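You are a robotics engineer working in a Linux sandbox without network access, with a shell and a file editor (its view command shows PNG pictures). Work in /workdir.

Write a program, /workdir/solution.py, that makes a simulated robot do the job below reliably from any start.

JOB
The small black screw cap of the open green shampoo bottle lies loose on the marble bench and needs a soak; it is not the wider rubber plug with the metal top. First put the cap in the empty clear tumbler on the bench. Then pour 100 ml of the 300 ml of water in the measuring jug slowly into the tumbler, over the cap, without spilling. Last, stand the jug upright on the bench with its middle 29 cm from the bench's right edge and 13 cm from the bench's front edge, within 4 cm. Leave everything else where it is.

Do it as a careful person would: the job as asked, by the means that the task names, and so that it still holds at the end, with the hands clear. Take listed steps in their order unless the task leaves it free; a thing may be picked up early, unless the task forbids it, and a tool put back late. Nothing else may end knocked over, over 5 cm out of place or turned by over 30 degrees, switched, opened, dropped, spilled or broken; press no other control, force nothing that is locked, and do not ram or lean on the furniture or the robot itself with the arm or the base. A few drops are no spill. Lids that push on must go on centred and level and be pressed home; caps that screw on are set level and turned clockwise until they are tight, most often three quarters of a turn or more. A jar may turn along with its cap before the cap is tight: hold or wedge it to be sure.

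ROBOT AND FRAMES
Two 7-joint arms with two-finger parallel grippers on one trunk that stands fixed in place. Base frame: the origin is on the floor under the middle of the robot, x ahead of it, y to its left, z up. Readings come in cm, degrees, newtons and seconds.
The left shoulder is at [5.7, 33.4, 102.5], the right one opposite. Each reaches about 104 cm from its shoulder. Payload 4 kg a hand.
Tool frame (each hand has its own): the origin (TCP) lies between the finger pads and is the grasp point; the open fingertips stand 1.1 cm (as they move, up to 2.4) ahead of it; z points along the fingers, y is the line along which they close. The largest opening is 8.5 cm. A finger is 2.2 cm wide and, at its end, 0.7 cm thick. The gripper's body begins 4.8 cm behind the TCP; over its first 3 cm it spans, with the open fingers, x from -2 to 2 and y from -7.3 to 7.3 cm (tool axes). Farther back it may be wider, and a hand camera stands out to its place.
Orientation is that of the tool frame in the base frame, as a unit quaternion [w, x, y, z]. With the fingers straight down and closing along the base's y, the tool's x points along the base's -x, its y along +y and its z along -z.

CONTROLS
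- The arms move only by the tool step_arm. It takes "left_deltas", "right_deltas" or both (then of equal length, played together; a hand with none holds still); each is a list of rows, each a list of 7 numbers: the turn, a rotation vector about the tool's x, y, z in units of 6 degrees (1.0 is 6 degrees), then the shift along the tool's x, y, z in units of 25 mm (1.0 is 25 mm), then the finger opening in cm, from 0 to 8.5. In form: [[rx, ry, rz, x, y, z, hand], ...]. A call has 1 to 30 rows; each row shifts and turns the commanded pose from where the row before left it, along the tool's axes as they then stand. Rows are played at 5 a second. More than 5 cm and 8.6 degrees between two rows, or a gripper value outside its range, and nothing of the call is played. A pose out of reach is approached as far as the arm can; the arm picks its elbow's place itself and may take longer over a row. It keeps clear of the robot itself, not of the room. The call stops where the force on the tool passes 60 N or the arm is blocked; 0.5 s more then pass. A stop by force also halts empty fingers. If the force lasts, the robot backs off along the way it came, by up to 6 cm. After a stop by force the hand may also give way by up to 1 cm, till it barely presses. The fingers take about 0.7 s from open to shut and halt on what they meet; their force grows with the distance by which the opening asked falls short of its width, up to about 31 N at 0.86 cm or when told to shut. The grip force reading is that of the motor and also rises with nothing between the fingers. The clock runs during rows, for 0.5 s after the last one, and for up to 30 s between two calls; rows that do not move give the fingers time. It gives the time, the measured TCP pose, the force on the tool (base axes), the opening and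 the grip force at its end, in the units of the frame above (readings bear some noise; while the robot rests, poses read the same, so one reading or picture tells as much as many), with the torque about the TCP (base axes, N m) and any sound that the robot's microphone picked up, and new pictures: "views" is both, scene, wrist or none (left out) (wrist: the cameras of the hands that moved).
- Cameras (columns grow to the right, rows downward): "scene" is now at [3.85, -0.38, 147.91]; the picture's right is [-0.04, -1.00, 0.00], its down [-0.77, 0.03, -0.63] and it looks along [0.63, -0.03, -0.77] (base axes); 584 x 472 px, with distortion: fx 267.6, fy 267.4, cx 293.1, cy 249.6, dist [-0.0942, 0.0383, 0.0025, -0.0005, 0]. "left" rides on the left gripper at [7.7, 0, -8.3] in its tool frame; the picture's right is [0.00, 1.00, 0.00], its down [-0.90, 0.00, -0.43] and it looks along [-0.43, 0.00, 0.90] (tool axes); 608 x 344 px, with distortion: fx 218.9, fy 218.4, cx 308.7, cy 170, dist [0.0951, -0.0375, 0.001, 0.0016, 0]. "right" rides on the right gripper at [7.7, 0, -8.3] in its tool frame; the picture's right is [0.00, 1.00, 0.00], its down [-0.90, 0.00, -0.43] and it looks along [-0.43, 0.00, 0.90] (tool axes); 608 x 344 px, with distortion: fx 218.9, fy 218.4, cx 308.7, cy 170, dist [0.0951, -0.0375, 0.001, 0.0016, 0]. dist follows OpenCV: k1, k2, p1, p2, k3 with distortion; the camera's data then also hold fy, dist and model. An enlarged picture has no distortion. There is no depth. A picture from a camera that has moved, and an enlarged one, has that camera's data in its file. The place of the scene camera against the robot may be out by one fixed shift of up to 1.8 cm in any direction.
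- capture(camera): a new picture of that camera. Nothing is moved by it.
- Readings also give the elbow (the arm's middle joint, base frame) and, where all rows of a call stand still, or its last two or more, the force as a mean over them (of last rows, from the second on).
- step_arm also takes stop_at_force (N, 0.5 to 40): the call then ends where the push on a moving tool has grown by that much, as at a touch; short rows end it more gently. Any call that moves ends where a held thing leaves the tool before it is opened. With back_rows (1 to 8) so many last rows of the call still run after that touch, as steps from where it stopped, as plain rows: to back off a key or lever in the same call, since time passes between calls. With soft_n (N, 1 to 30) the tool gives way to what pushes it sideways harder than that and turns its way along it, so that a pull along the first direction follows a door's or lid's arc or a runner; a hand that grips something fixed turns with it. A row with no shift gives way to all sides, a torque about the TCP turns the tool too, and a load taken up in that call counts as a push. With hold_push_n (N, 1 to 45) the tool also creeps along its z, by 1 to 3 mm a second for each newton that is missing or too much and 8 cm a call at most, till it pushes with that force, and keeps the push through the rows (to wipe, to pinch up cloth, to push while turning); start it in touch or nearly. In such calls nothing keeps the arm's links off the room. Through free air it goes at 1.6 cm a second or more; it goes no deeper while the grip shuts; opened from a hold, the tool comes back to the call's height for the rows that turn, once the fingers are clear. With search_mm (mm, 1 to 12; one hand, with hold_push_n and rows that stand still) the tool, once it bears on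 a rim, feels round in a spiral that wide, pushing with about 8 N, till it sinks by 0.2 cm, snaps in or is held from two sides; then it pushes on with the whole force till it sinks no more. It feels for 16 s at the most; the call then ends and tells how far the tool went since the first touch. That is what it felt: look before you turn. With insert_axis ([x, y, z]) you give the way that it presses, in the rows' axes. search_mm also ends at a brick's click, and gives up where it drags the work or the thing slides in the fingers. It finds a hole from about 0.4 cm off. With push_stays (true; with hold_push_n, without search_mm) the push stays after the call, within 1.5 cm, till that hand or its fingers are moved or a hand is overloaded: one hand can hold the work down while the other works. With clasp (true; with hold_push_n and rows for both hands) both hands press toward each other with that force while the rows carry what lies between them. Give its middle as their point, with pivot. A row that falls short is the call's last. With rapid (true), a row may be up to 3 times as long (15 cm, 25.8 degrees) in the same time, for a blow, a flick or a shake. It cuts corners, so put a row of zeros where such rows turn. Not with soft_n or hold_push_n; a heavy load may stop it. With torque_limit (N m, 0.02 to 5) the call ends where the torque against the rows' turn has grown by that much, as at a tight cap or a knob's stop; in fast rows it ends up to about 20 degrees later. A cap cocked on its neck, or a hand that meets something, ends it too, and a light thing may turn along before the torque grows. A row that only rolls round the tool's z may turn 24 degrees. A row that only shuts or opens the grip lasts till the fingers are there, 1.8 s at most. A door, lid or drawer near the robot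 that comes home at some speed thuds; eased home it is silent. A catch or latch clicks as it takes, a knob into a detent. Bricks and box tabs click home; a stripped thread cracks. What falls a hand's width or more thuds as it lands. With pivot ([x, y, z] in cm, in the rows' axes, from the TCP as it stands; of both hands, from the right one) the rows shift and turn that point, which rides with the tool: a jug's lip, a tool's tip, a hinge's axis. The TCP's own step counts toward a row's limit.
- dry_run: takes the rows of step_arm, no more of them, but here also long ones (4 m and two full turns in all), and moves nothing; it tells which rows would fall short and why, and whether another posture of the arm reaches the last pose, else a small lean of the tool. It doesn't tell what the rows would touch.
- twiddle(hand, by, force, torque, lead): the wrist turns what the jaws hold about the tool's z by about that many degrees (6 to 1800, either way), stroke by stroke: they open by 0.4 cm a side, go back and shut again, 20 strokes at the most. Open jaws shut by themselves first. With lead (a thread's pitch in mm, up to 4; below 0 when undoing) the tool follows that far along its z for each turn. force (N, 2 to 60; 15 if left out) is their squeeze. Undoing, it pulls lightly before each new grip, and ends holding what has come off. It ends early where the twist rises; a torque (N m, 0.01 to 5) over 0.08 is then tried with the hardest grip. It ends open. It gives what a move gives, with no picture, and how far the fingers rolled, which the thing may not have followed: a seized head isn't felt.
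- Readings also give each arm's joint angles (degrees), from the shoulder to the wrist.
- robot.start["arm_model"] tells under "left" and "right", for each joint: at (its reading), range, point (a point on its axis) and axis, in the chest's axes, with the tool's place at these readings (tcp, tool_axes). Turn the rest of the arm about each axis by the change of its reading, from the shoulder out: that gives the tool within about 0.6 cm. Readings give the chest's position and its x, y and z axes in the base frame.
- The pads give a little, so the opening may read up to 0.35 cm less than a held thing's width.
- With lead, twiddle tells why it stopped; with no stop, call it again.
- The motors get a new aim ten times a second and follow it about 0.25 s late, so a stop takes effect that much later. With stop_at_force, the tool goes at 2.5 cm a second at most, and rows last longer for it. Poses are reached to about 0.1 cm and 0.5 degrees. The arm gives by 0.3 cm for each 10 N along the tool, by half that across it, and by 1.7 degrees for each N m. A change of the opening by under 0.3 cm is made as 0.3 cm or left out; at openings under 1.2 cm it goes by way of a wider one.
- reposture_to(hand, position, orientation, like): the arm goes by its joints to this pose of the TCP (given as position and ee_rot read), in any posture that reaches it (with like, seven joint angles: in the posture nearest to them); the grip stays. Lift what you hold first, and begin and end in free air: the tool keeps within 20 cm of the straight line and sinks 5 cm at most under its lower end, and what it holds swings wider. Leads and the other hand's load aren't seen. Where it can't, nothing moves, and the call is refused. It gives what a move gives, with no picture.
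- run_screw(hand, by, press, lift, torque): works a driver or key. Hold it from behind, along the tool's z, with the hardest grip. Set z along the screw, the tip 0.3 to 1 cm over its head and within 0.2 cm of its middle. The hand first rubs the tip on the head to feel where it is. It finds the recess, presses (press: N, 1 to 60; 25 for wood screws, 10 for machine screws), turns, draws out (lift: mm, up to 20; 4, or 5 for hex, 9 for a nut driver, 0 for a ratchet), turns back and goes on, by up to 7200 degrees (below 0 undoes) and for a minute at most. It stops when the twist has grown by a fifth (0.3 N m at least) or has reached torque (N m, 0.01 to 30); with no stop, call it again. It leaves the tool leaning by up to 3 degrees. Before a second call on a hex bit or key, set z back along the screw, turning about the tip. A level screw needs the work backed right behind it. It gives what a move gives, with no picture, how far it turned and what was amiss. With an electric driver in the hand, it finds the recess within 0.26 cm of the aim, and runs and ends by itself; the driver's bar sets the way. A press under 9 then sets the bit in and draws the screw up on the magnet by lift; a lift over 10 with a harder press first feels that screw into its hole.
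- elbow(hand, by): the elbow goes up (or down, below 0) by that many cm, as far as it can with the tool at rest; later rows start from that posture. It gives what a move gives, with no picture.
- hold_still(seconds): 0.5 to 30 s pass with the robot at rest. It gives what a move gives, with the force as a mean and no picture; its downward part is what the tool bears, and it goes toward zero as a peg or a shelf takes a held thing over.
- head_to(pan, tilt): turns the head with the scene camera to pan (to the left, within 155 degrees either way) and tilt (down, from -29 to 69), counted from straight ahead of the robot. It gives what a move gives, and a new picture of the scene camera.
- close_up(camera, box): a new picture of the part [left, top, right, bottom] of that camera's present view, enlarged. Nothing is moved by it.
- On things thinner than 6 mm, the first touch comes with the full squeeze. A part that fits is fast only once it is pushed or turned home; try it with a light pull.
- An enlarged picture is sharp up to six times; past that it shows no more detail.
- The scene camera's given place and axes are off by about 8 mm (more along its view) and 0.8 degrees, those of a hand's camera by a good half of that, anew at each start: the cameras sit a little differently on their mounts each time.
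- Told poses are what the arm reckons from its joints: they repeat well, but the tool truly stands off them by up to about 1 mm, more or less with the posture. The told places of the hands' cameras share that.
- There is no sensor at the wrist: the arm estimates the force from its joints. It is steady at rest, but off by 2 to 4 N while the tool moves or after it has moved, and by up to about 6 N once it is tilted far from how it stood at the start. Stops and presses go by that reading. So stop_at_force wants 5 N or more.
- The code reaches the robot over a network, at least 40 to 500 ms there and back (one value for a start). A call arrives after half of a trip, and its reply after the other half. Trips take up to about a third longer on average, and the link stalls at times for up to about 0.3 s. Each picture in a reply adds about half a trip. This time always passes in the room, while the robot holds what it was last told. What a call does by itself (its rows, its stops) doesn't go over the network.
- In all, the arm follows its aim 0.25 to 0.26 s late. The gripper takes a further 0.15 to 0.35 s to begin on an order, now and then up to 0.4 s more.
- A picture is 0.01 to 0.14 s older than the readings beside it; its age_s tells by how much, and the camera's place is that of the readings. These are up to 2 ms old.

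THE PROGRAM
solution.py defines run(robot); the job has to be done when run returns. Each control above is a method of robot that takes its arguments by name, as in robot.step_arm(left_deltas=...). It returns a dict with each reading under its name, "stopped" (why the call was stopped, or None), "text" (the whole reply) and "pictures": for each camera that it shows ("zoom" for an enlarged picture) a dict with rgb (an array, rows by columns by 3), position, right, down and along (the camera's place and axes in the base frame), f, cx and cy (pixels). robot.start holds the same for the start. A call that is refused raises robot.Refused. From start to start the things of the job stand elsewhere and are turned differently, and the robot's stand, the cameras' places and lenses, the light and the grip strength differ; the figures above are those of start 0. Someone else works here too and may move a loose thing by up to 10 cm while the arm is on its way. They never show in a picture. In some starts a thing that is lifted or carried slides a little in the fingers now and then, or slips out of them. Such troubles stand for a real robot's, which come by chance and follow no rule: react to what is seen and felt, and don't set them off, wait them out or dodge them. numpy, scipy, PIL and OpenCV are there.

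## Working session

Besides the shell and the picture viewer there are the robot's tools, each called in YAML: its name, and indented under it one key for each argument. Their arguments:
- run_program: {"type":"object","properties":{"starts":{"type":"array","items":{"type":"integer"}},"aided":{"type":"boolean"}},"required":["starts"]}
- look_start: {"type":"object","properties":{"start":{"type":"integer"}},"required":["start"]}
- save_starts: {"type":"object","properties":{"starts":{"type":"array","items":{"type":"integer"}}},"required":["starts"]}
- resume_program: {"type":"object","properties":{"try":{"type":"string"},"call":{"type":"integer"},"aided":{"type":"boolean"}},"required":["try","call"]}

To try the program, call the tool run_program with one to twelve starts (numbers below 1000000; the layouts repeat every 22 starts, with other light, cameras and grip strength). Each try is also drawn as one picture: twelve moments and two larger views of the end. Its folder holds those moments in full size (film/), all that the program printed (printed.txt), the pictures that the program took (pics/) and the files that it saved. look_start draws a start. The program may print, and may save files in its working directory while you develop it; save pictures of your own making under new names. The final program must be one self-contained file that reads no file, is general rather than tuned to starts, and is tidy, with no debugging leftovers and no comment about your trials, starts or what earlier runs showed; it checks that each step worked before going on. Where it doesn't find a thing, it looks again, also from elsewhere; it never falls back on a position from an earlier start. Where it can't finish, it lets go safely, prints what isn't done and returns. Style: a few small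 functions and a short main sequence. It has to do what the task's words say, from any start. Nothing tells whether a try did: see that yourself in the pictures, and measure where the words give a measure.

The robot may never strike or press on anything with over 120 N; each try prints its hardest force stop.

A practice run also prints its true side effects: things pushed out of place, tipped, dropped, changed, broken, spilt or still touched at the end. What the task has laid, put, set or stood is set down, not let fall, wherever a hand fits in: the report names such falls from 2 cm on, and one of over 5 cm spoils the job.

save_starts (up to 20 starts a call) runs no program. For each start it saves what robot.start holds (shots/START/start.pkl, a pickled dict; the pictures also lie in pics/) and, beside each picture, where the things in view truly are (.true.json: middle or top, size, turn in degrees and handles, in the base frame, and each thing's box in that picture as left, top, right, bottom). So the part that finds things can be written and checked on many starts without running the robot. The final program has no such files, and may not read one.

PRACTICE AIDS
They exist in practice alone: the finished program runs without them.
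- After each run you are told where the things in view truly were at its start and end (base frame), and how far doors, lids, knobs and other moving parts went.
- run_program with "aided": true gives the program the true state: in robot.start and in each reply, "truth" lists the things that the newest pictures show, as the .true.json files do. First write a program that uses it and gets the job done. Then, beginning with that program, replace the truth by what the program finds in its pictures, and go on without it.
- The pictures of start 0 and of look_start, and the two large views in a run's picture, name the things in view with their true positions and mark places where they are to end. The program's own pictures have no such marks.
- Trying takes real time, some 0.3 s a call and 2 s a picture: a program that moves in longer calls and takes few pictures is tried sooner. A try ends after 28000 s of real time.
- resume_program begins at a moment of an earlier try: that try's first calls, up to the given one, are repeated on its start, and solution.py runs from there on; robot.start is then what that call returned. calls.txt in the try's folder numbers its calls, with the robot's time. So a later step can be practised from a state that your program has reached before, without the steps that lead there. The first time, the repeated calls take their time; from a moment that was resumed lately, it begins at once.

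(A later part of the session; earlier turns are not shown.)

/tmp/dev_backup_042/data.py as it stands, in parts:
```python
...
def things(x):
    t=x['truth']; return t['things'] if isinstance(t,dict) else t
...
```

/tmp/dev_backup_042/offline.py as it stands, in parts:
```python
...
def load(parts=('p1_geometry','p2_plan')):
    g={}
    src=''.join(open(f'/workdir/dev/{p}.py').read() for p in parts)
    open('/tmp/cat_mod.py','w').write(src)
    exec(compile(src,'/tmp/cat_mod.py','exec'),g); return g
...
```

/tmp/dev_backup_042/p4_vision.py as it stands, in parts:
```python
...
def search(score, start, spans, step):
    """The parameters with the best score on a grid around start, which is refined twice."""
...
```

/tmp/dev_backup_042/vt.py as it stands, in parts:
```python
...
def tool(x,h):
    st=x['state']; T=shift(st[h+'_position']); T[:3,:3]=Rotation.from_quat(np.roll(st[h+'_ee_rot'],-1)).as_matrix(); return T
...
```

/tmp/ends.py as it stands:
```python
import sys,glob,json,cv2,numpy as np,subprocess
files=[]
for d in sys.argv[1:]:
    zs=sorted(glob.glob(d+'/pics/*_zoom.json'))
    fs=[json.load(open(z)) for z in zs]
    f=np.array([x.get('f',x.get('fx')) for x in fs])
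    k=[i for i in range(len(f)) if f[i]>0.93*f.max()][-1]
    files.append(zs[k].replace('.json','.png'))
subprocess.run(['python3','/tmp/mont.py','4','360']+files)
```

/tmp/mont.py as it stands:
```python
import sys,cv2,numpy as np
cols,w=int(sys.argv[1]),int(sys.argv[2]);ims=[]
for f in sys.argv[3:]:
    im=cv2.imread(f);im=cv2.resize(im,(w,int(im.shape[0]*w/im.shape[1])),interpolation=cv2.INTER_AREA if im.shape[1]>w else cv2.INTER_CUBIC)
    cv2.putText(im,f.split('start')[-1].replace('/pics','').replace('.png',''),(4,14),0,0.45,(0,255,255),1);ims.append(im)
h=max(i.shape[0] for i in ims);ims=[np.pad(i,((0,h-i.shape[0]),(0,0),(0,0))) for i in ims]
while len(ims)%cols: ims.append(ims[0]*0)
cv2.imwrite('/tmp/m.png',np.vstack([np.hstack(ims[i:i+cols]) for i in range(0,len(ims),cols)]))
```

View /tmp/m.png

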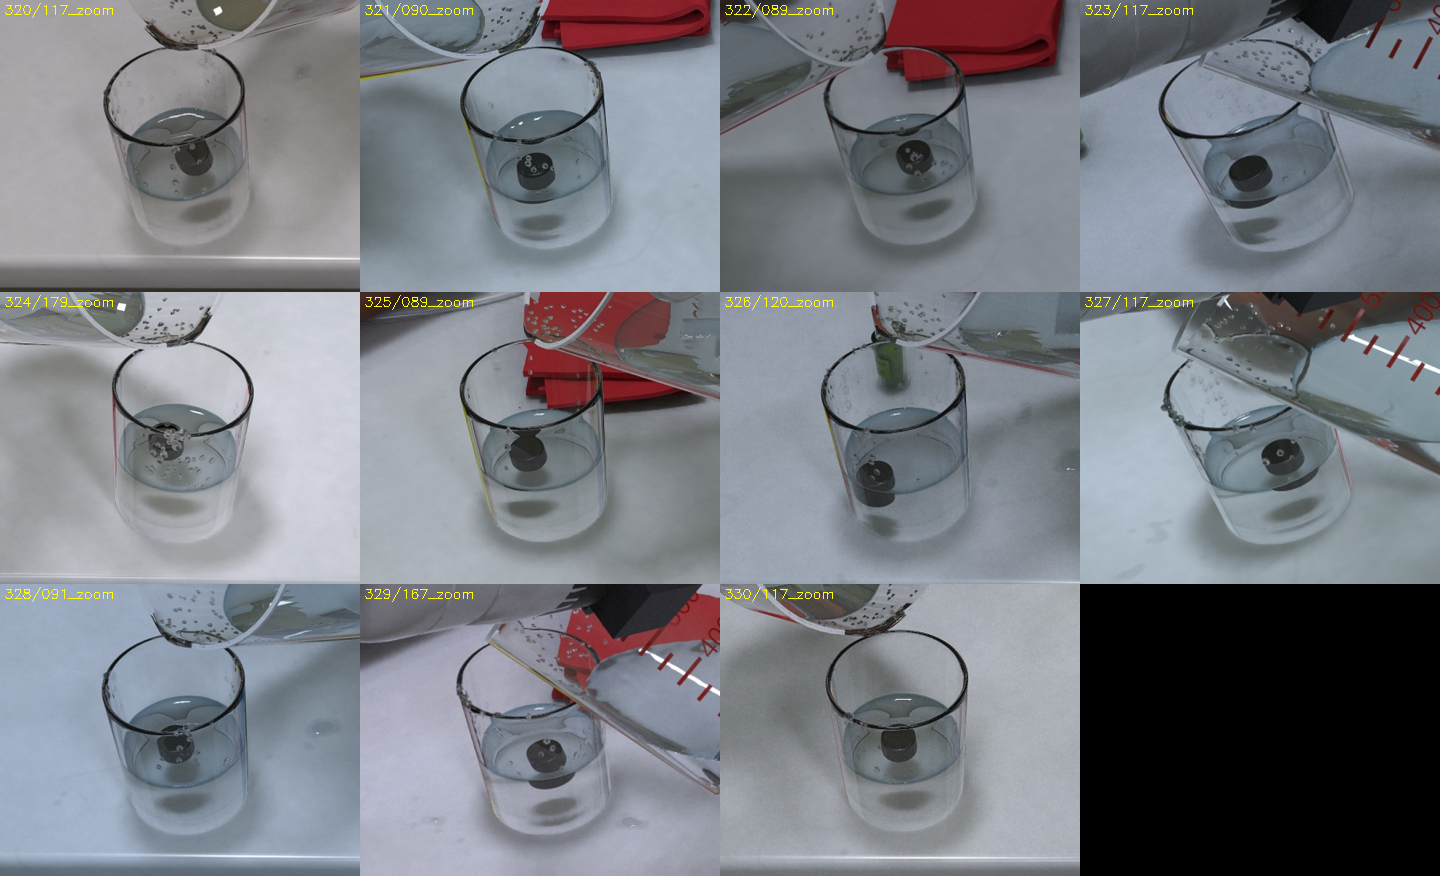

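run_program:
  starts: [331,332,333,334,335,336,337,338,339,340,341]

```text
start 331: the program ran to its end; ended at 154 s after 86 calls; force stops 0; side effects: none; picture: runs/043_start331/film.png
truly, at the start (base frame, cm): lid middle [72.0, 24.0, 80.8], turned -90.0 degrees; tumbler middle [75.2, 13.0, 84.6], turned 171.0 degrees; measuring jug middle [70.4, -3.2, 87.3], turned -32.0 degrees
truly, at the end (base frame, cm): lid middle [75.8, 12.5, 83.5], turned -99.0 degrees; tumbler middle [75.2, 13.0, 84.6], turned 171.0 degrees; measuring jug middle [74.0, -31.7, 87.3], turned -59.0 degrees; front strip top [72.8, -2.8, 80.0], turned -90.0 degrees; bathroom door middle [27.5, 82.1, 100.4], turned to 0.0 degrees (shut 0.0, open 88.0); door knob middle [57.4, 81.5, 98.5], turned to -0.0 degrees (shut 0.0, open 60.0)
truly, parts that move: bathroom door turns from 0 (shut) to 88 (open) degrees: 0 at the start, 0 to 0 on the way, 0 at the end; door knob turns from 0 (shut) to 60 (open) degrees: -0 at the start, -0 to -0 on the way, -0 at the end; spray trigger turns from 0 (shut) to 20 (open) degrees: -0 at the start, -0 to -0 on the way, -0 at the end; empty soap box flap turns from 0 (shut) to 88 (open) degrees: 62 at the start, 62 to 62 on the way, 62 at the end; shower cap box flap turns from 0 (shut) to 88 (open) degrees: 0 at the start, 0 to 0 on the way, 0 at the end; soap box flap turns from 0 (shut) to 88 (open) degrees: 0 at the start, 0 to 0 on the way, 0 at the end
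The cap is in the tumbler.
About 106 ml have been poured.
The jug stands at its place.

start 332: the program ran to its end; ended at 179 s after 86 calls; force stops 0; side effects: none; picture: runs/043_start332/film.png
truly, at the start (base frame, cm): lid middle [77.0, 29.0, 80.8], turned -90.0 degrees; tumbler middle [69.9, 11.7, 84.6], turned -95.0 degrees; measuring jug middle [89.0, -10.2, 87.3], turned -94.0 degrees; front strip top [77.8, 2.3, 80.0], turned -90.0 degrees; bathroom door middle [32.5, 87.1, 100.4], turned to 0.0 degrees (shut 0.0, open 88.0)
truly, at the end (base frame, cm): lid middle [68.2, 13.1, 83.3], turned -152.0 degrees; tumbler middle [69.9, 11.7, 84.6], turned -95.0 degrees; measuring jug middle [79.5, -25.7, 87.3], turned -57.0 degrees; front strip top [77.8, 2.3, 80.0], turned -90.0 degrees; bathroom door middle [32.5, 87.1, 100.4], turned to 0.0 degrees (shut 0.0, open 88.0)
truly, parts that move: bathroom door turns from 0 (shut) to 88 (open) degrees: 0 at the start, 0 to 0 on the way, 0 at the end; spray trigger turns from 0 (shut) to 20 (open) degrees: -0 at the start, -0 to -0 on the way, -0 at the end; empty soap box flap turns from 0 (shut) to 88 (open) degrees: 62 at the start, 62 to 62 on the way, 62 at the end; shower cap box flap turns from 0 (shut) to 88 (open) degrees: 0 at the start, 0 to 0 on the way, 0 at the end; soap box flap turns from 0 (shut) to 88 (open) degrees: 0 at the start, 0 to 0 on the way, 0 at the end
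The cap is in the tumbler.
About 101 ml have been poured.
The jug stands at its place.

start 333: the program ran to its end; ended at 260 s after 114 calls; force stops 0; side effects: none; picture: runs/043_start333/film.png
truly, at the start (base frame, cm): lid middle [77.0, 34.0, 80.8], turned -90.0 degrees; tumbler middle [69.5, 8.5, 84.6], turned 56.0 degrees; measuring jug middle [74.3, -8.8, 87.3], turned 69.0 degrees; front strip top [77.8, 7.3, 80.0], turned -90.0 degrees; bathroom door middle [32.5, 92.1, 100.4], turned to 0.0 degrees (shut 0.0, open 88.0)
truly, at the end (base frame, cm): tumbler middle [69.5, 8.5, 84.6], turned 56.0 degrees; measuring jug middle [78.9, -18.1, 87.3], turned 59.0 degrees; front strip top [77.8, 7.3, 80.0], turned -90.0 degrees; bathroom door middle [32.5, 92.1, 100.4], turned to 0.0 degrees (shut 0.0, open 88.0)
truly, parts that move: bathroom door turns from 0 (shut) to 88 (open) degrees: 0 at the start, 0 to 0 on the way, 0 at the end; spray trigger turns from 0 (shut) to 20 (open) degrees: -0 at the start, -0 to -0 on the way, -0 at the end; empty soap box flap turns from 0 (shut) to 88 (open) degrees: 62 at the start, 62 to 62 on the way, 62 at the end; shower cap box flap turns from 0 (shut) to 88 (open) degrees: 0 at the start, 0 to 0 on the way, 0 at the end; soap box flap turns from 0 (shut) to 88 (open) degrees: 0 at the start, 0 to 0 on the way, 0 at the end
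The cap is in the tumbler.
About 111 ml have been poured.
The jug stands at its place.

start 334: the program ran to its end; ended at 174 s after 86 calls; force stops 0; side effects: none; picture: runs/043_start334/film.png
truly, at the start (base frame, cm): lid middle [72.0, 24.0, 80.8], turned -90.0 degrees; tumbler middle [72.2, 10.8, 84.6], turned 113.0 degrees; measuring jug middle [66.6, -9.1, 87.3], turned 69.0 degrees; front strip top [72.8, -2.8, 80.0], turned -90.0 degrees; bathroom door middle [27.5, 82.1, 100.4], turned to 0.0 degrees (shut 0.0, open 88.0); door knob middle [57.4, 81.5, 98.5], turned to -0.0 degrees (shut 0.0, open 60.0)
truly, at the end (base frame, cm): tumbler middle [72.2, 10.8, 84.6], turned 113.0 degrees; measuring jug middle [74.5, -29.2, 87.3], turned 40.0 degrees; front strip top [72.8, -2.8, 80.0], turned -90.0 degrees; bathroom door middle [27.5, 82.1, 100.4], turned to 0.0 degrees (shut 0.0, open 88.0); door knob middle [57.4, 81.5, 98.5], turned to -0.0 degrees (shut 0.0, open 60.0)
truly, parts that move: bathroom door turns from 0 (shut) to 88 (open) degrees: 0 at the start, 0 to 0 on the way, 0 at the end; door knob turns from 0 (shut) to 60 (open) degrees: -0 at the start, -0 to -0 on the way, -0 at the end; spray trigger turns from 0 (shut) to 20 (open) degrees: -0 at the start, -0 to -0 on the way, -0 at the end; empty soap box flap turns from 0 (shut) to 88 (open) degrees: 62 at the start, 62 to 62 on the way, 62 at the end; shower cap box flap turns from 0 (shut) to 88 (open) degrees: 0 at the start, 0 to 0 on the way, 0 at the end; soap box flap turns from 0 (shut) to 88 (open) degrees: 0 at the start, 0 to 0 on the way, 0 at the end
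The cap is in the tumbler.
About 95 ml have been poured.
The jug stands at its place.

start 335: the program ran to its end; ended at 190 s after 86 calls; force stops 0; side effects: none; picture: runs/043_start335/film.png
truly, at the start (base frame, cm): lid middle [72.0, 34.0, 80.8], turned -90.0 degrees; tumbler middle [68.6, 17.8, 84.6], turned 6.0 degrees; measuring jug middle [79.6, -7.2, 87.3], turned -56.0 degrees; front strip top [72.8, 7.2, 80.0], turned -90.0 degrees; bathroom door middle [27.5, 92.1, 100.4], turned to 0.0 degrees (shut 0.0, open 88.0)
truly, at the end (base frame, cm): lid middle [68.6, 17.0, 83.5], turned -106.0 degrees; tumbler middle [68.6, 17.8, 84.6], turned 6.0 degrees; measuring jug middle [73.6, -21.4, 87.3], turned -34.0 degrees; front strip top [72.8, 7.2, 80.0], turned -90.0 degrees; bathroom door middle [27.5, 92.1, 100.4], turned to 0.0 degrees (shut 0.0, open 88.0)
truly, parts that move: bathroom door turns from 0 (shut) to 88 (open) degrees: 0 at the start, 0 to 0 on the way, 0 at the end; spray trigger turns from 0 (shut) to 20 (open) degrees: -0 at the start, -0 to -0 on the way, -0 at the end; empty soap box flap turns from 0 (shut) to 88 (open) degrees: 62 at the start, 62 to 62 on the way, 62 at the end; shower cap box flap turns from 0 (shut) to 88 (open) degrees: 0 at the start, 0 to 0 on the way, 0 at the end; soap box flap turns from 0 (shut) to 88 (open) degrees: 0 at the start, 0 to 0 on the way, 0 at the end
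The cap is in the tumbler.
About 107 ml have been poured.
The jug stands at its place.

start 336: the program ran to its end; ended at 171 s after 86 calls; force stops 0; side effects: none; picture: runs/043_start336/film.png
truly, at the start (base frame, cm): lid middle [72.0, 24.0, 80.8], turned -90.0 degrees; tumbler middle [65.7, 2.9, 84.6], turned 132.0 degrees; measuring jug middle [76.9, -16.6, 87.3], turned -120.0 degrees; front strip top [72.8, -2.8, 80.0], turned -90.0 degrees; bathroom door middle [27.5, 82.1, 100.4], turned to 0.0 degrees (shut 0.0, open 88.0); door knob middle [57.4, 81.5, 98.5], turned to -0.0 degrees (shut 0.0, open 60.0)
truly, at the end (base frame, cm): lid middle [66.0, 2.9, 83.5], turned -107.0 degrees; tumbler middle [65.7, 2.9, 84.6], turned 132.0 degrees; measuring jug middle [73.9, -32.3, 87.3], turned -56.0 degrees; front strip top [72.8, -2.8, 80.0], turned -90.0 degrees; bathroom door middle [27.5, 82.1, 100.4], turned to 0.0 degrees (shut 0.0, open 88.0); door knob middle [57.4, 81.5, 98.5], turned to -0.0 degrees (shut 0.0, open 60.0)
truly, parts that move: bathroom door turns from 0 (shut) to 88 (open) degrees: 0 at the start, 0 to 0 on the way, 0 at the end; door knob turns from 0 (shut) to 60 (open) degrees: -0 at the start, -0 to -0 on the way, -0 at the end; spray trigger turns from 0 (shut) to 20 (open) degrees: -0 at the start, -0 to -0 on the way, -0 at the end; empty soap box flap turns from 0 (shut) to 88 (open) degrees: 62 at the start, 62 to 62 on the way, 62 at the end; shower cap box flap turns from 0 (shut) to 88 (open) degrees: 0 at the start, 0 to 0 on the way, 0 at the end; soap box flap turns from 0 (shut) to 88 (open) degrees: 0 at the start, 0 to 0 on the way, 0 at the end
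The cap is in the tumbler.
About 104 ml have been poured.
The jug stands at its place.

start 337: the program ran to its end; ended at 159 s after 86 calls; force stops 0; side effects: none; picture: runs/043_start337/film.png
truly, at the start (base frame, cm): lid middle [82.0, 24.0, 80.8], turned -90.0 degrees; tumbler middle [78.6, 11.8, 84.6], turned -61.0 degrees; measuring jug middle [78.0, -15.4, 87.3], turned -103.0 degrees; front strip top [82.8, -2.8, 80.0], turned -90.0 degrees
truly, at the end (base frame, cm): lid middle [79.9, 11.8, 83.2], turned -72.0 degrees; tumbler middle [78.6, 11.8, 84.6], turned -61.0 degrees; measuring jug middle [83.4, -31.6, 87.3], turned -78.0 degrees; front strip top [82.8, -2.8, 80.0], turned -90.0 degrees; bathroom door middle [37.5, 82.1, 100.4], turned to 0.0 degrees (shut 0.0, open 88.0)
truly, parts that move: bathroom door turns from 0 (shut) to 88 (open) degrees: 0 at the start, 0 to 0 on the way, 0 at the end; spray trigger turns from 0 (shut) to 20 (open) degrees: -0 at the start, -0 to -0 on the way, -0 at the end; empty soap box flap turns from 0 (shut) to 88 (open) degrees: 62 at the start, 62 to 62 on the way, 62 at the end; shower cap box flap turns from 0 (shut) to 88 (open) degrees: 0 at the start, 0 to 0 on the way, 0 at the end; soap box flap turns from 0 (shut) to 88 (open) degrees: 0 at the start, 0 to 0 on the way, 0 at the end
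The cap is in the tumbler.
About 97 ml have been poured.
The jug stands at its place.

start 338: the program ran to its end; ended at 595 s after 256 calls; force stops 0; side effects: shampoo/cap on the floor; picture: runs/043_start338/film.png
truly, at the start (base frame, cm): lid middle [77.0, 29.0, 80.8], turned -90.0 degrees; tumbler middle [73.1, 6.5, 84.6], turned -161.0 degrees; measuring jug middle [77.6, -14.4, 87.3], turned -164.0 degrees; front strip top [77.8, 2.2, 80.0], turned -90.0 degrees; bathroom door middle [32.5, 87.1, 100.4], turned to 0.0 degrees (shut 0.0, open 88.0)
truly, at the end (base frame, cm): tumbler middle [73.1, 6.5, 84.6], turned -161.0 degrees; measuring jug middle [77.6, -14.4, 87.3], turned -164.0 degrees; front strip top [77.8, 2.2, 80.0], turned -90.0 degrees; bathroom door middle [32.5, 87.1, 100.4], turned to 0.0 degrees (shut 0.0, open 88.0)
truly, parts that move: bathroom door turns from 0 (shut) to 88 (open) degrees: 0 at the start, 0 to 0 on the way, 0 at the end; spray trigger turns from 0 (shut) to 20 (open) degrees: -0 at the start, -0 to -0 on the way, -0 at the end; empty soap box flap turns from 0 (shut) to 88 (open) degrees: 62 at the start, 62 to 62 on the way, 62 at the end; shower cap box flap turns from 0 (shut) to 88 (open) degrees: 0 at the start, 0 to 0 on the way, 0 at the end
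Trouble: the left hand did not arrive: stopped in row 11 (left hand): the held thing left the tool; the commanded pose is now the measured one.
Trouble: the cap is not seen.
Trouble: the cap is not seen.
Trouble: the cap is not seen.
Trouble: the cap is not seen.
Trouble: the cap is not seen.
Trouble: the cap is not seen.
Trouble: the cap is not seen.
Trouble: the cap is not seen.
Trouble: the cap is not seen.
Trouble: the cap is not seen.
Trouble: the cap is not seen.
NOT DONE: the cap is not in the tumbler.
NOT DONE: about 0 ml have been poured.
NOT DONE: the jug is not at its place.

start 339: the program ran to its end; ended at 238 s after 109 calls; force stops 0; side effects: none; picture: runs/043_start339/film.png
truly, at the start (base frame, cm): lid middle [77.0, 34.0, 80.8], turned -90.0 degrees; tumbler middle [75.9, 21.1, 84.6], turned 4.0 degrees; measuring jug middle [82.6, -3.6, 87.3], turned 152.0 degrees; front strip top [77.8, 7.2, 80.0], turned -90.0 degrees; bathroom door middle [32.5, 92.1, 100.4], turned to 0.0 degrees (shut 0.0, open 88.0)
truly, at the end (base frame, cm): tumbler middle [75.9, 21.1, 84.6], turned 4.0 degrees; measuring jug middle [79.8, -19.0, 87.3], turned 60.0 degrees; front strip top [77.8, 7.2, 80.0], turned -90.0 degrees; bathroom door middle [32.5, 92.1, 100.4], turned to 0.0 degrees (shut 0.0, open 88.0)
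truly, parts that move: bathroom door turns from 0 (shut) to 88 (open) degrees: 0 at the start, 0 to 0 on the way, 0 at the end; spray trigger turns from 0 (shut) to 20 (open) degrees: -0 at the start, -0 to -0 on the way, -0 at the end; empty soap box flap turns from 0 (shut) to 88 (open) degrees: 62 at the start, 62 to 62 on the way, 62 at the end; shower cap box flap turns from 0 (shut) to 88 (open) degrees: 0 at the start, 0 to 0 on the way, 0 at the end; soap box flap turns from 0 (shut) to 88 (open) degrees: 0 at the start, 0 to 0 on the way, 0 at the end
The cap is in the tumbler.
About 101 ml have been poured.
The jug stands at its place.

start 340: the program ran to its end; ended at 174 s after 86 calls; force stops 0; side effects: none; picture: runs/043_start340/film.png
truly, at the start (base frame, cm): lid middle [77.0, 29.0, 80.8], turned -90.0 degrees; tumbler middle [82.0, 18.7, 84.6], turned -158.0 degrees; measuring jug middle [70.6, -0.6, 87.3], turned -90.0 degrees; front strip top [77.8, 2.2, 80.0], turned -90.0 degrees; bathroom door middle [32.5, 87.1, 100.4], turned to 0.0 degrees (shut 0.0, open 88.0)
truly, at the end (base frame, cm): lid middle [82.6, 18.7, 83.5], turned -87.0 degrees; tumbler middle [82.0, 18.7, 84.6], turned -158.0 degrees; measuring jug middle [78.7, -26.8, 87.3], turned -57.0 degrees; front strip top [77.8, 2.2, 80.0], turned -90.0 degrees; bathroom door middle [32.5, 87.1, 100.4], turned to 0.0 degrees (shut 0.0, open 88.0)
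truly, parts that move: bathroom door turns from 0 (shut) to 88 (open) degrees: 0 at the start, 0 to 0 on the way, 0 at the end; spray trigger turns from 0 (shut) to 20 (open) degrees: -0 at the start, -0 to -0 on the way, -0 at the end; empty soap box flap turns from 0 (shut) to 88 (open) degrees: 62 at the start, 62 to 62 on the way, 62 at the end; shower cap box flap turns from 0 (shut) to 88 (open) degrees: 0 at the start, 0 to 0 on the way, 0 at the end; soap box flap turns from 0 (shut) to 88 (open) degrees: 0 at the start, 0 to 0 on the way, 0 at the end
The cap is in the tumbler.
About 107 ml have been poured.
The jug stands at its place.

start 341: the program ran to its end; ended at 199 s after 84 calls; force stops 0; side effects: none; picture: runs/043_start341/film.png
truly, at the start (base frame, cm): lid middle [82.0, 29.0, 80.8], turned -90.0 degrees; tumbler middle [82.1, 17.5, 84.6], turned 6.0 degrees; measuring jug middle [90.4, -6.0, 87.3], turned 102.0 degrees; front strip top [82.8, 2.2, 80.0], turned -90.0 degrees; bathroom door middle [37.5, 87.1, 100.4], turned to 0.0 degrees (shut 0.0, open 88.0)
truly, at the end (base frame, cm): tumbler middle [82.1, 17.5, 84.6], turned 6.0 degrees; measuring jug middle [84.2, -24.0, 87.3], turned 61.0 degrees; front strip top [82.8, 2.2, 80.0], turned -90.0 degrees; bathroom door middle [37.5, 87.1, 100.4], turned to 0.0 degrees (shut 0.0, open 88.0)
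truly, parts that move: bathroom door turns from 0 (shut) to 88 (open) degrees: 0 at the start, 0 to 0 on the way, 0 at the end; spray trigger turns from 0 (shut) to 20 (open) degrees: -0 at the start, -0 to -0 on the way, -0 at the end; empty soap box flap turns from 0 (shut) to 88 (open) degrees: 62 at the start, 62 to 62 on the way, 62 at the end; shower cap box flap turns from 0 (shut) to 88 (open) degrees: 0 at the start, 0 to 0 on the way, 0 at the end; soap box flap turns from 0 (shut) to 88 (open) degrees: 0 at the start, 0 to 0 on the way, 0 at the end
The cap is in the tumbler.
About 98 ml have been poured.
The jug stands at its place.
```

```bash
cd /workdir && export OMP_NUM_THREADS=1; cat > /tmp/t46.py <<'E'
import sys; sys.path.insert(0,'/workdir/dev')
from vt import *
import re
for d in sorted(glob.glob('/workdir/runs/03[2679]_start*')+glob.glob('/workdir/runs/029_start*')):
    L=open(f'{d}/log.txt').read().split('\n'); o=f"{d[-12:]} L{int(d[-3:])%22:2d}"; style=None
    for i,l in enumerate(L):
        if '> pick_cap' in l: style=re.search(r'style=(\(.*?\))',l).group(1)
        m=re.search(r'grip \w+ 0 ([12]\.\d+)',l)
        if m and float(m.group(1))>1.5:
            if 'locate (tumbler' in L[i+1]:
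                n=int(L[i+1].split(']')[1].split()[0]); f=glob.glob(f'{d}/d/{n:03d}_*.pkl')[0]; x=pickle.load(open(f,'rb')); h=f.split('_')[-1][:-4]
                t=[a for a in things(x) if a['name']=='lid' and a['centre'][2]>88]
                c=(np.linalg.inv(tool(x,h))@[*t[0]['centre'],1])[:3] if t else None
                o+=f" | {style} w{m.group(1)}->{x['state'][h+'_opening']} F{x['state'][h+'_grip_force']:.0f} in tool {c}"
            elif 'STOP' in L[i+1]:
                nxt=[q for q in L[i:] if 'find_cap ()' in q or 'find_cap TROUBLE' in q][0]
                o+=f" | {style} w{m.group(1)} SLIP {re.search(r'row \d+',L[i+1]).group(0)} -> {nxt.split('find_cap')[1][:22]}"
    print(o)
E
python3 /tmp/t46.py
```

```text
029_start236 L16 | (44.52, 78, 0) w2.04->2.04 F34 in tool [-0.46 -0.1   2.76]
029_start241 L21 | (-50.18, 70, 0) w2.04->2.04 F38 in tool [-0.34 -0.02  2.27]
029_start258 L16 | (45.19, 78, 0) w2.04->2.04 F19 in tool [-0.12  0.01  2.47]
032_start242 L 0 | (-9.40, 86, 0) w2.05->2.05 F33 in tool [-0.55  0.03  2.42]
032_start245 L 3 | (0.33, 78, 0) w2.03->2.03 F44 in tool [-0.29  0.03  2.45]
032_start250 L 8 | (-2.86, 78, 0) w2.04 SLIP row 11 ->  () -> [86.76 31.72] | (-1.19, 60, 0) w2.04 SLIP row 18 ->  () -> [85.78 33.59] | (0.13, 60, 0) w2.04->2.04 F44 in tool [-0.55  0.06  2.41]
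032_start252 L10 | (-3.27, 78, 0) w2.03->2.03 F31 in tool [-0.18 -0.11  2.46]
032_start254 L12 | (-4.05, 86, 0) w2.04->2.04 F29 in tool [-0.38 -0.01  2.52]
032_start257 L15 | (49.70, 70, 0) w2.04->2.04 F22 in tool [-0.29  0.    2.37]
032_start260 L18 | (-82.69, 50, 0) w2.03->2.03 F38 in tool [-0.44 -0.04  2.33]
032_start261 L19 | (51.35, 78, 0) w2.03->2.03 F20 in tool [-0.15 -0.09  2.39]
032_start267 L 3 | (0.19, 78, 0) w2.05->2.05 F29 in tool [-0.21 -0.02  2.4 ]
032_start282 L18 | (-83.44, 50, 0) w2.04->2.04 F23 in tool [-0.57 -0.06  2.22]
036_start236 L16 | (44.52, 78, 0) w2.04 SLIP row 23 ->  () -> [71.67 21.94] | (40.27, 50, 0) w2.08->2.04 F34 in tool None
036_start250 L 8 | (-2.72, 78, 0) w2.04->2.04 F44 in tool [-0.03  0.06  1.96]
036_start264 L 0 | (-8.32, 86, 0) w2.05->2.05 F23 in tool [-0.58  0.02  2.24]
036_start272 L 8 | (-3.80, 78, 0) w2.04->2.04 F40 in tool [-0.1  -0.06  2.02]
036_start283 L19 | (51.84, 78, 0) w2.04->2.04 F19 in tool [ 0.02 -0.02  2.11]
036_start286 L 0 | (-9.14, 86, 0) w2.03->2.03 F34 in tool [-0.38  0.04  1.82]
036_start289 L 3 | (1.29, 78, 0) w2.05->2.05 F33 in tool [-0.27  0.03  1.99]
036_start294 L 8 | (-3.17, 78, 0) w2.04->2.04 F27 in tool [-0.25 -0.07  2.02]
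037_start236 L16 | (44.52, 78, 0) w2.04->2.04 F34 in tool [-0.06 -0.06  2.01]
037_start296 L10 | (-5.05, 78, 0) w2.04->2.04 F22 in tool [-0.27 -0.06  1.97]
037_start298 L12 | (-6.10, 86, 0) w2.04->2.04 F35 in tool [-0.18 -0.03  1.88]
037_start300 L14 | (-24.51, 78, 0) w2.05->2.05 F25 in tool [ 0.05 -0.03  1.73]
037_start302 L16 | (45.46, 78, 0) w2.04 SLIP row 10 ->  () -> [81.93 31.79] | (-1.24, 70, 0) w2.04->2.04 F27 in tool [-0.03 -0.    2.16]
037_start306 L20 | (0.23, 86, 0) w2.04->2.04 F35 in tool [-0.21  0.01  1.79]
039_start242 L 0 | (-9.40, 86, 0) w2.05->2.0 F33 in tool [-0.65 -0.06  1.73]
039_start250 L 8 | (-2.86, 78, 0) w2.04 SLIP row 17 ->  () -> [88.51 16.74] | (13.63, 50, 0) w2.04->2.04 F44 in tool [-0.69  0.03  1.99]
039_start296 L10 | (-5.08, 78, 0) w2.04->2.04 F22 in tool [-0.27  0.03  2.04]
039_start311 L 3 | (1.35, 78, 0) w2.04->2.04 F29 in tool [-0.3  -0.07  1.98]
```

```bash
cd /workdir && export OMP_NUM_THREADS=1; python3 /tmp/ends.py runs/043_start33[1-79] runs/043_start34*; ls runs/043_start338/film; sed -n 15,24p runs/043_start338/calls.txt
```

```text
00_0s.png
01_28s.png
02_66s.png
03_92s.png
04_115s.png
05_164s.png
06_205s.png
07_283s.png
08_347s.png
09_417s.png
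10_547s.png
11_595s.png
15 42.5 s close_up
16 43.2 s close_up
17 45.2 s step_arm
18 47.2 s step_arm
19 50.0 s step_arm
20 51.1 s step_arm
21 52.5 s step_arm
22 54.4 s step_arm
23 57.5 s reposture_to
24 58.9 s head_to
```

View /tmp/m.png

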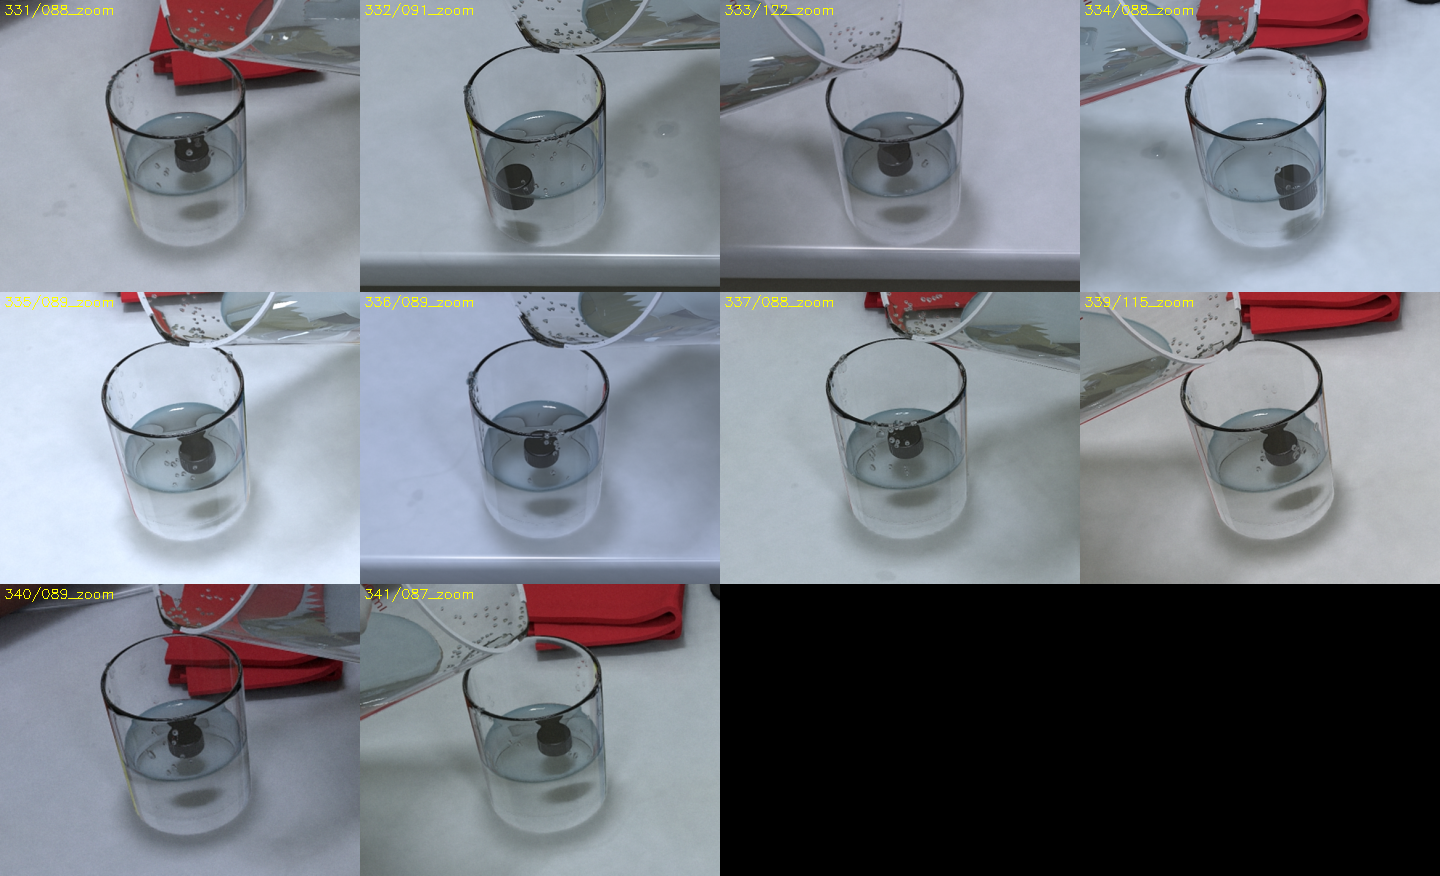

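```bash
cd /workdir && cmp solution.py /tmp/solution_final_042.py && echo same && wc -l solution.py && python3 -m py_compile solution.py && echo compiles && grep -nE "open\(|pickle|truth|np\.load|imread|imwrite|json|start ?[0-9]{2,}|trial|debug" solution.py; tail -60 solution.py; ls runs | tail -25
```

```text
same
1092 solution.py
compiles
            put_aside(bot, view, plan)
        raise


# ---------------------------------------------------------------- the job

def withdraw(bot):
    """Set down what a hand still holds, draw it out of the jug's handle or else straight up, and park both arms."""
    for side in SIDES:
        pose = bot.pose(side)
        if bot.opening[side] == 0:
            if bot.holds(side) and pose[2, 3] > BENCH_Z + BAR[2] + 2.5:
                bot.follow(side, [raised(pose, -depth) for depth in np.arange(0.4, pose[2, 3] - BENCH_Z - 3, 0.4)],
                           stop_at_force=6)
            bot.grip(side, NARROW)
            pose = bot.pose(side)
        height = pose[2, 3] - BENCH_Z
        if height < 20 and bot.at_jug:
            bot.move(side, backed(pose, 7), level(backed(pose, 7), 28))
        elif height < 20:
            bot.move(side, level(pose, max(height, 16)), shift([-5, 0, 0]) @ level(pose, 22))
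        bot.park(side)


def poured(done):
    return done.ml >= WANTED_ML - 7 or done.tilt >= LAST_TILT


def next_step(bot, done, failed_pours):
    """Look at the bench and do the first thing that is not done."""
    view, panorama = survey(bot)
    cap = None if done.cap else find_cap(bot, panorama, view)
    done.cap = cap is None
    done.jug = np.linalg.norm(carry(view.jug, [JUG_MIDDLE])[0, :2] - view.goal) < 1.6
    view.cap = view.tumbler.copy() if done.cap else cap
    view.clutter, view.failed_pours = find_clutter(panorama, view), failed_pours
    if not done.cap:
        move_cap(bot, view)
    elif not (poured(done) and done.jug):
        done.jug = False
        move_jug(bot, view, done)


def attempt(step, *arguments):
    try:
        step(*arguments)
    except Trouble as trouble:
        print(f"Trouble: {trouble}.")


def run(robot):
    bot, done, failed_pours = Bot(robot), Record(cap=False, ml=0.0, tilt=0.0, jug=False), []
    for _ in range(12):
        attempt(next_step, bot, done, failed_pours)
        attempt(withdraw, bot)
        if done.cap and poured(done) and done.jug:
            break
    print("The cap is in the tumbler." if done.cap else "NOT DONE: the cap is not in the tumbler.")
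    print("About" if abs(done.ml - WANTED_ML) < 15 else "NOT DONE: about", f"{done.ml:.0f} ml have been poured.")
    print("The jug stands at its place." if done.jug else "NOT DONE: the jug is not at its place.")
039_start311
040_start296
041_start296
042_start320
042_start321
042_start322
042_start323
042_start324
042_start325
042_start326
042_start327
042_start328
042_start329
042_start330
043_start331
043_start332
043_start333
043_start334
043_start335
043_start336
043_start337
043_start338
043_start339
043_start340
043_start341
```

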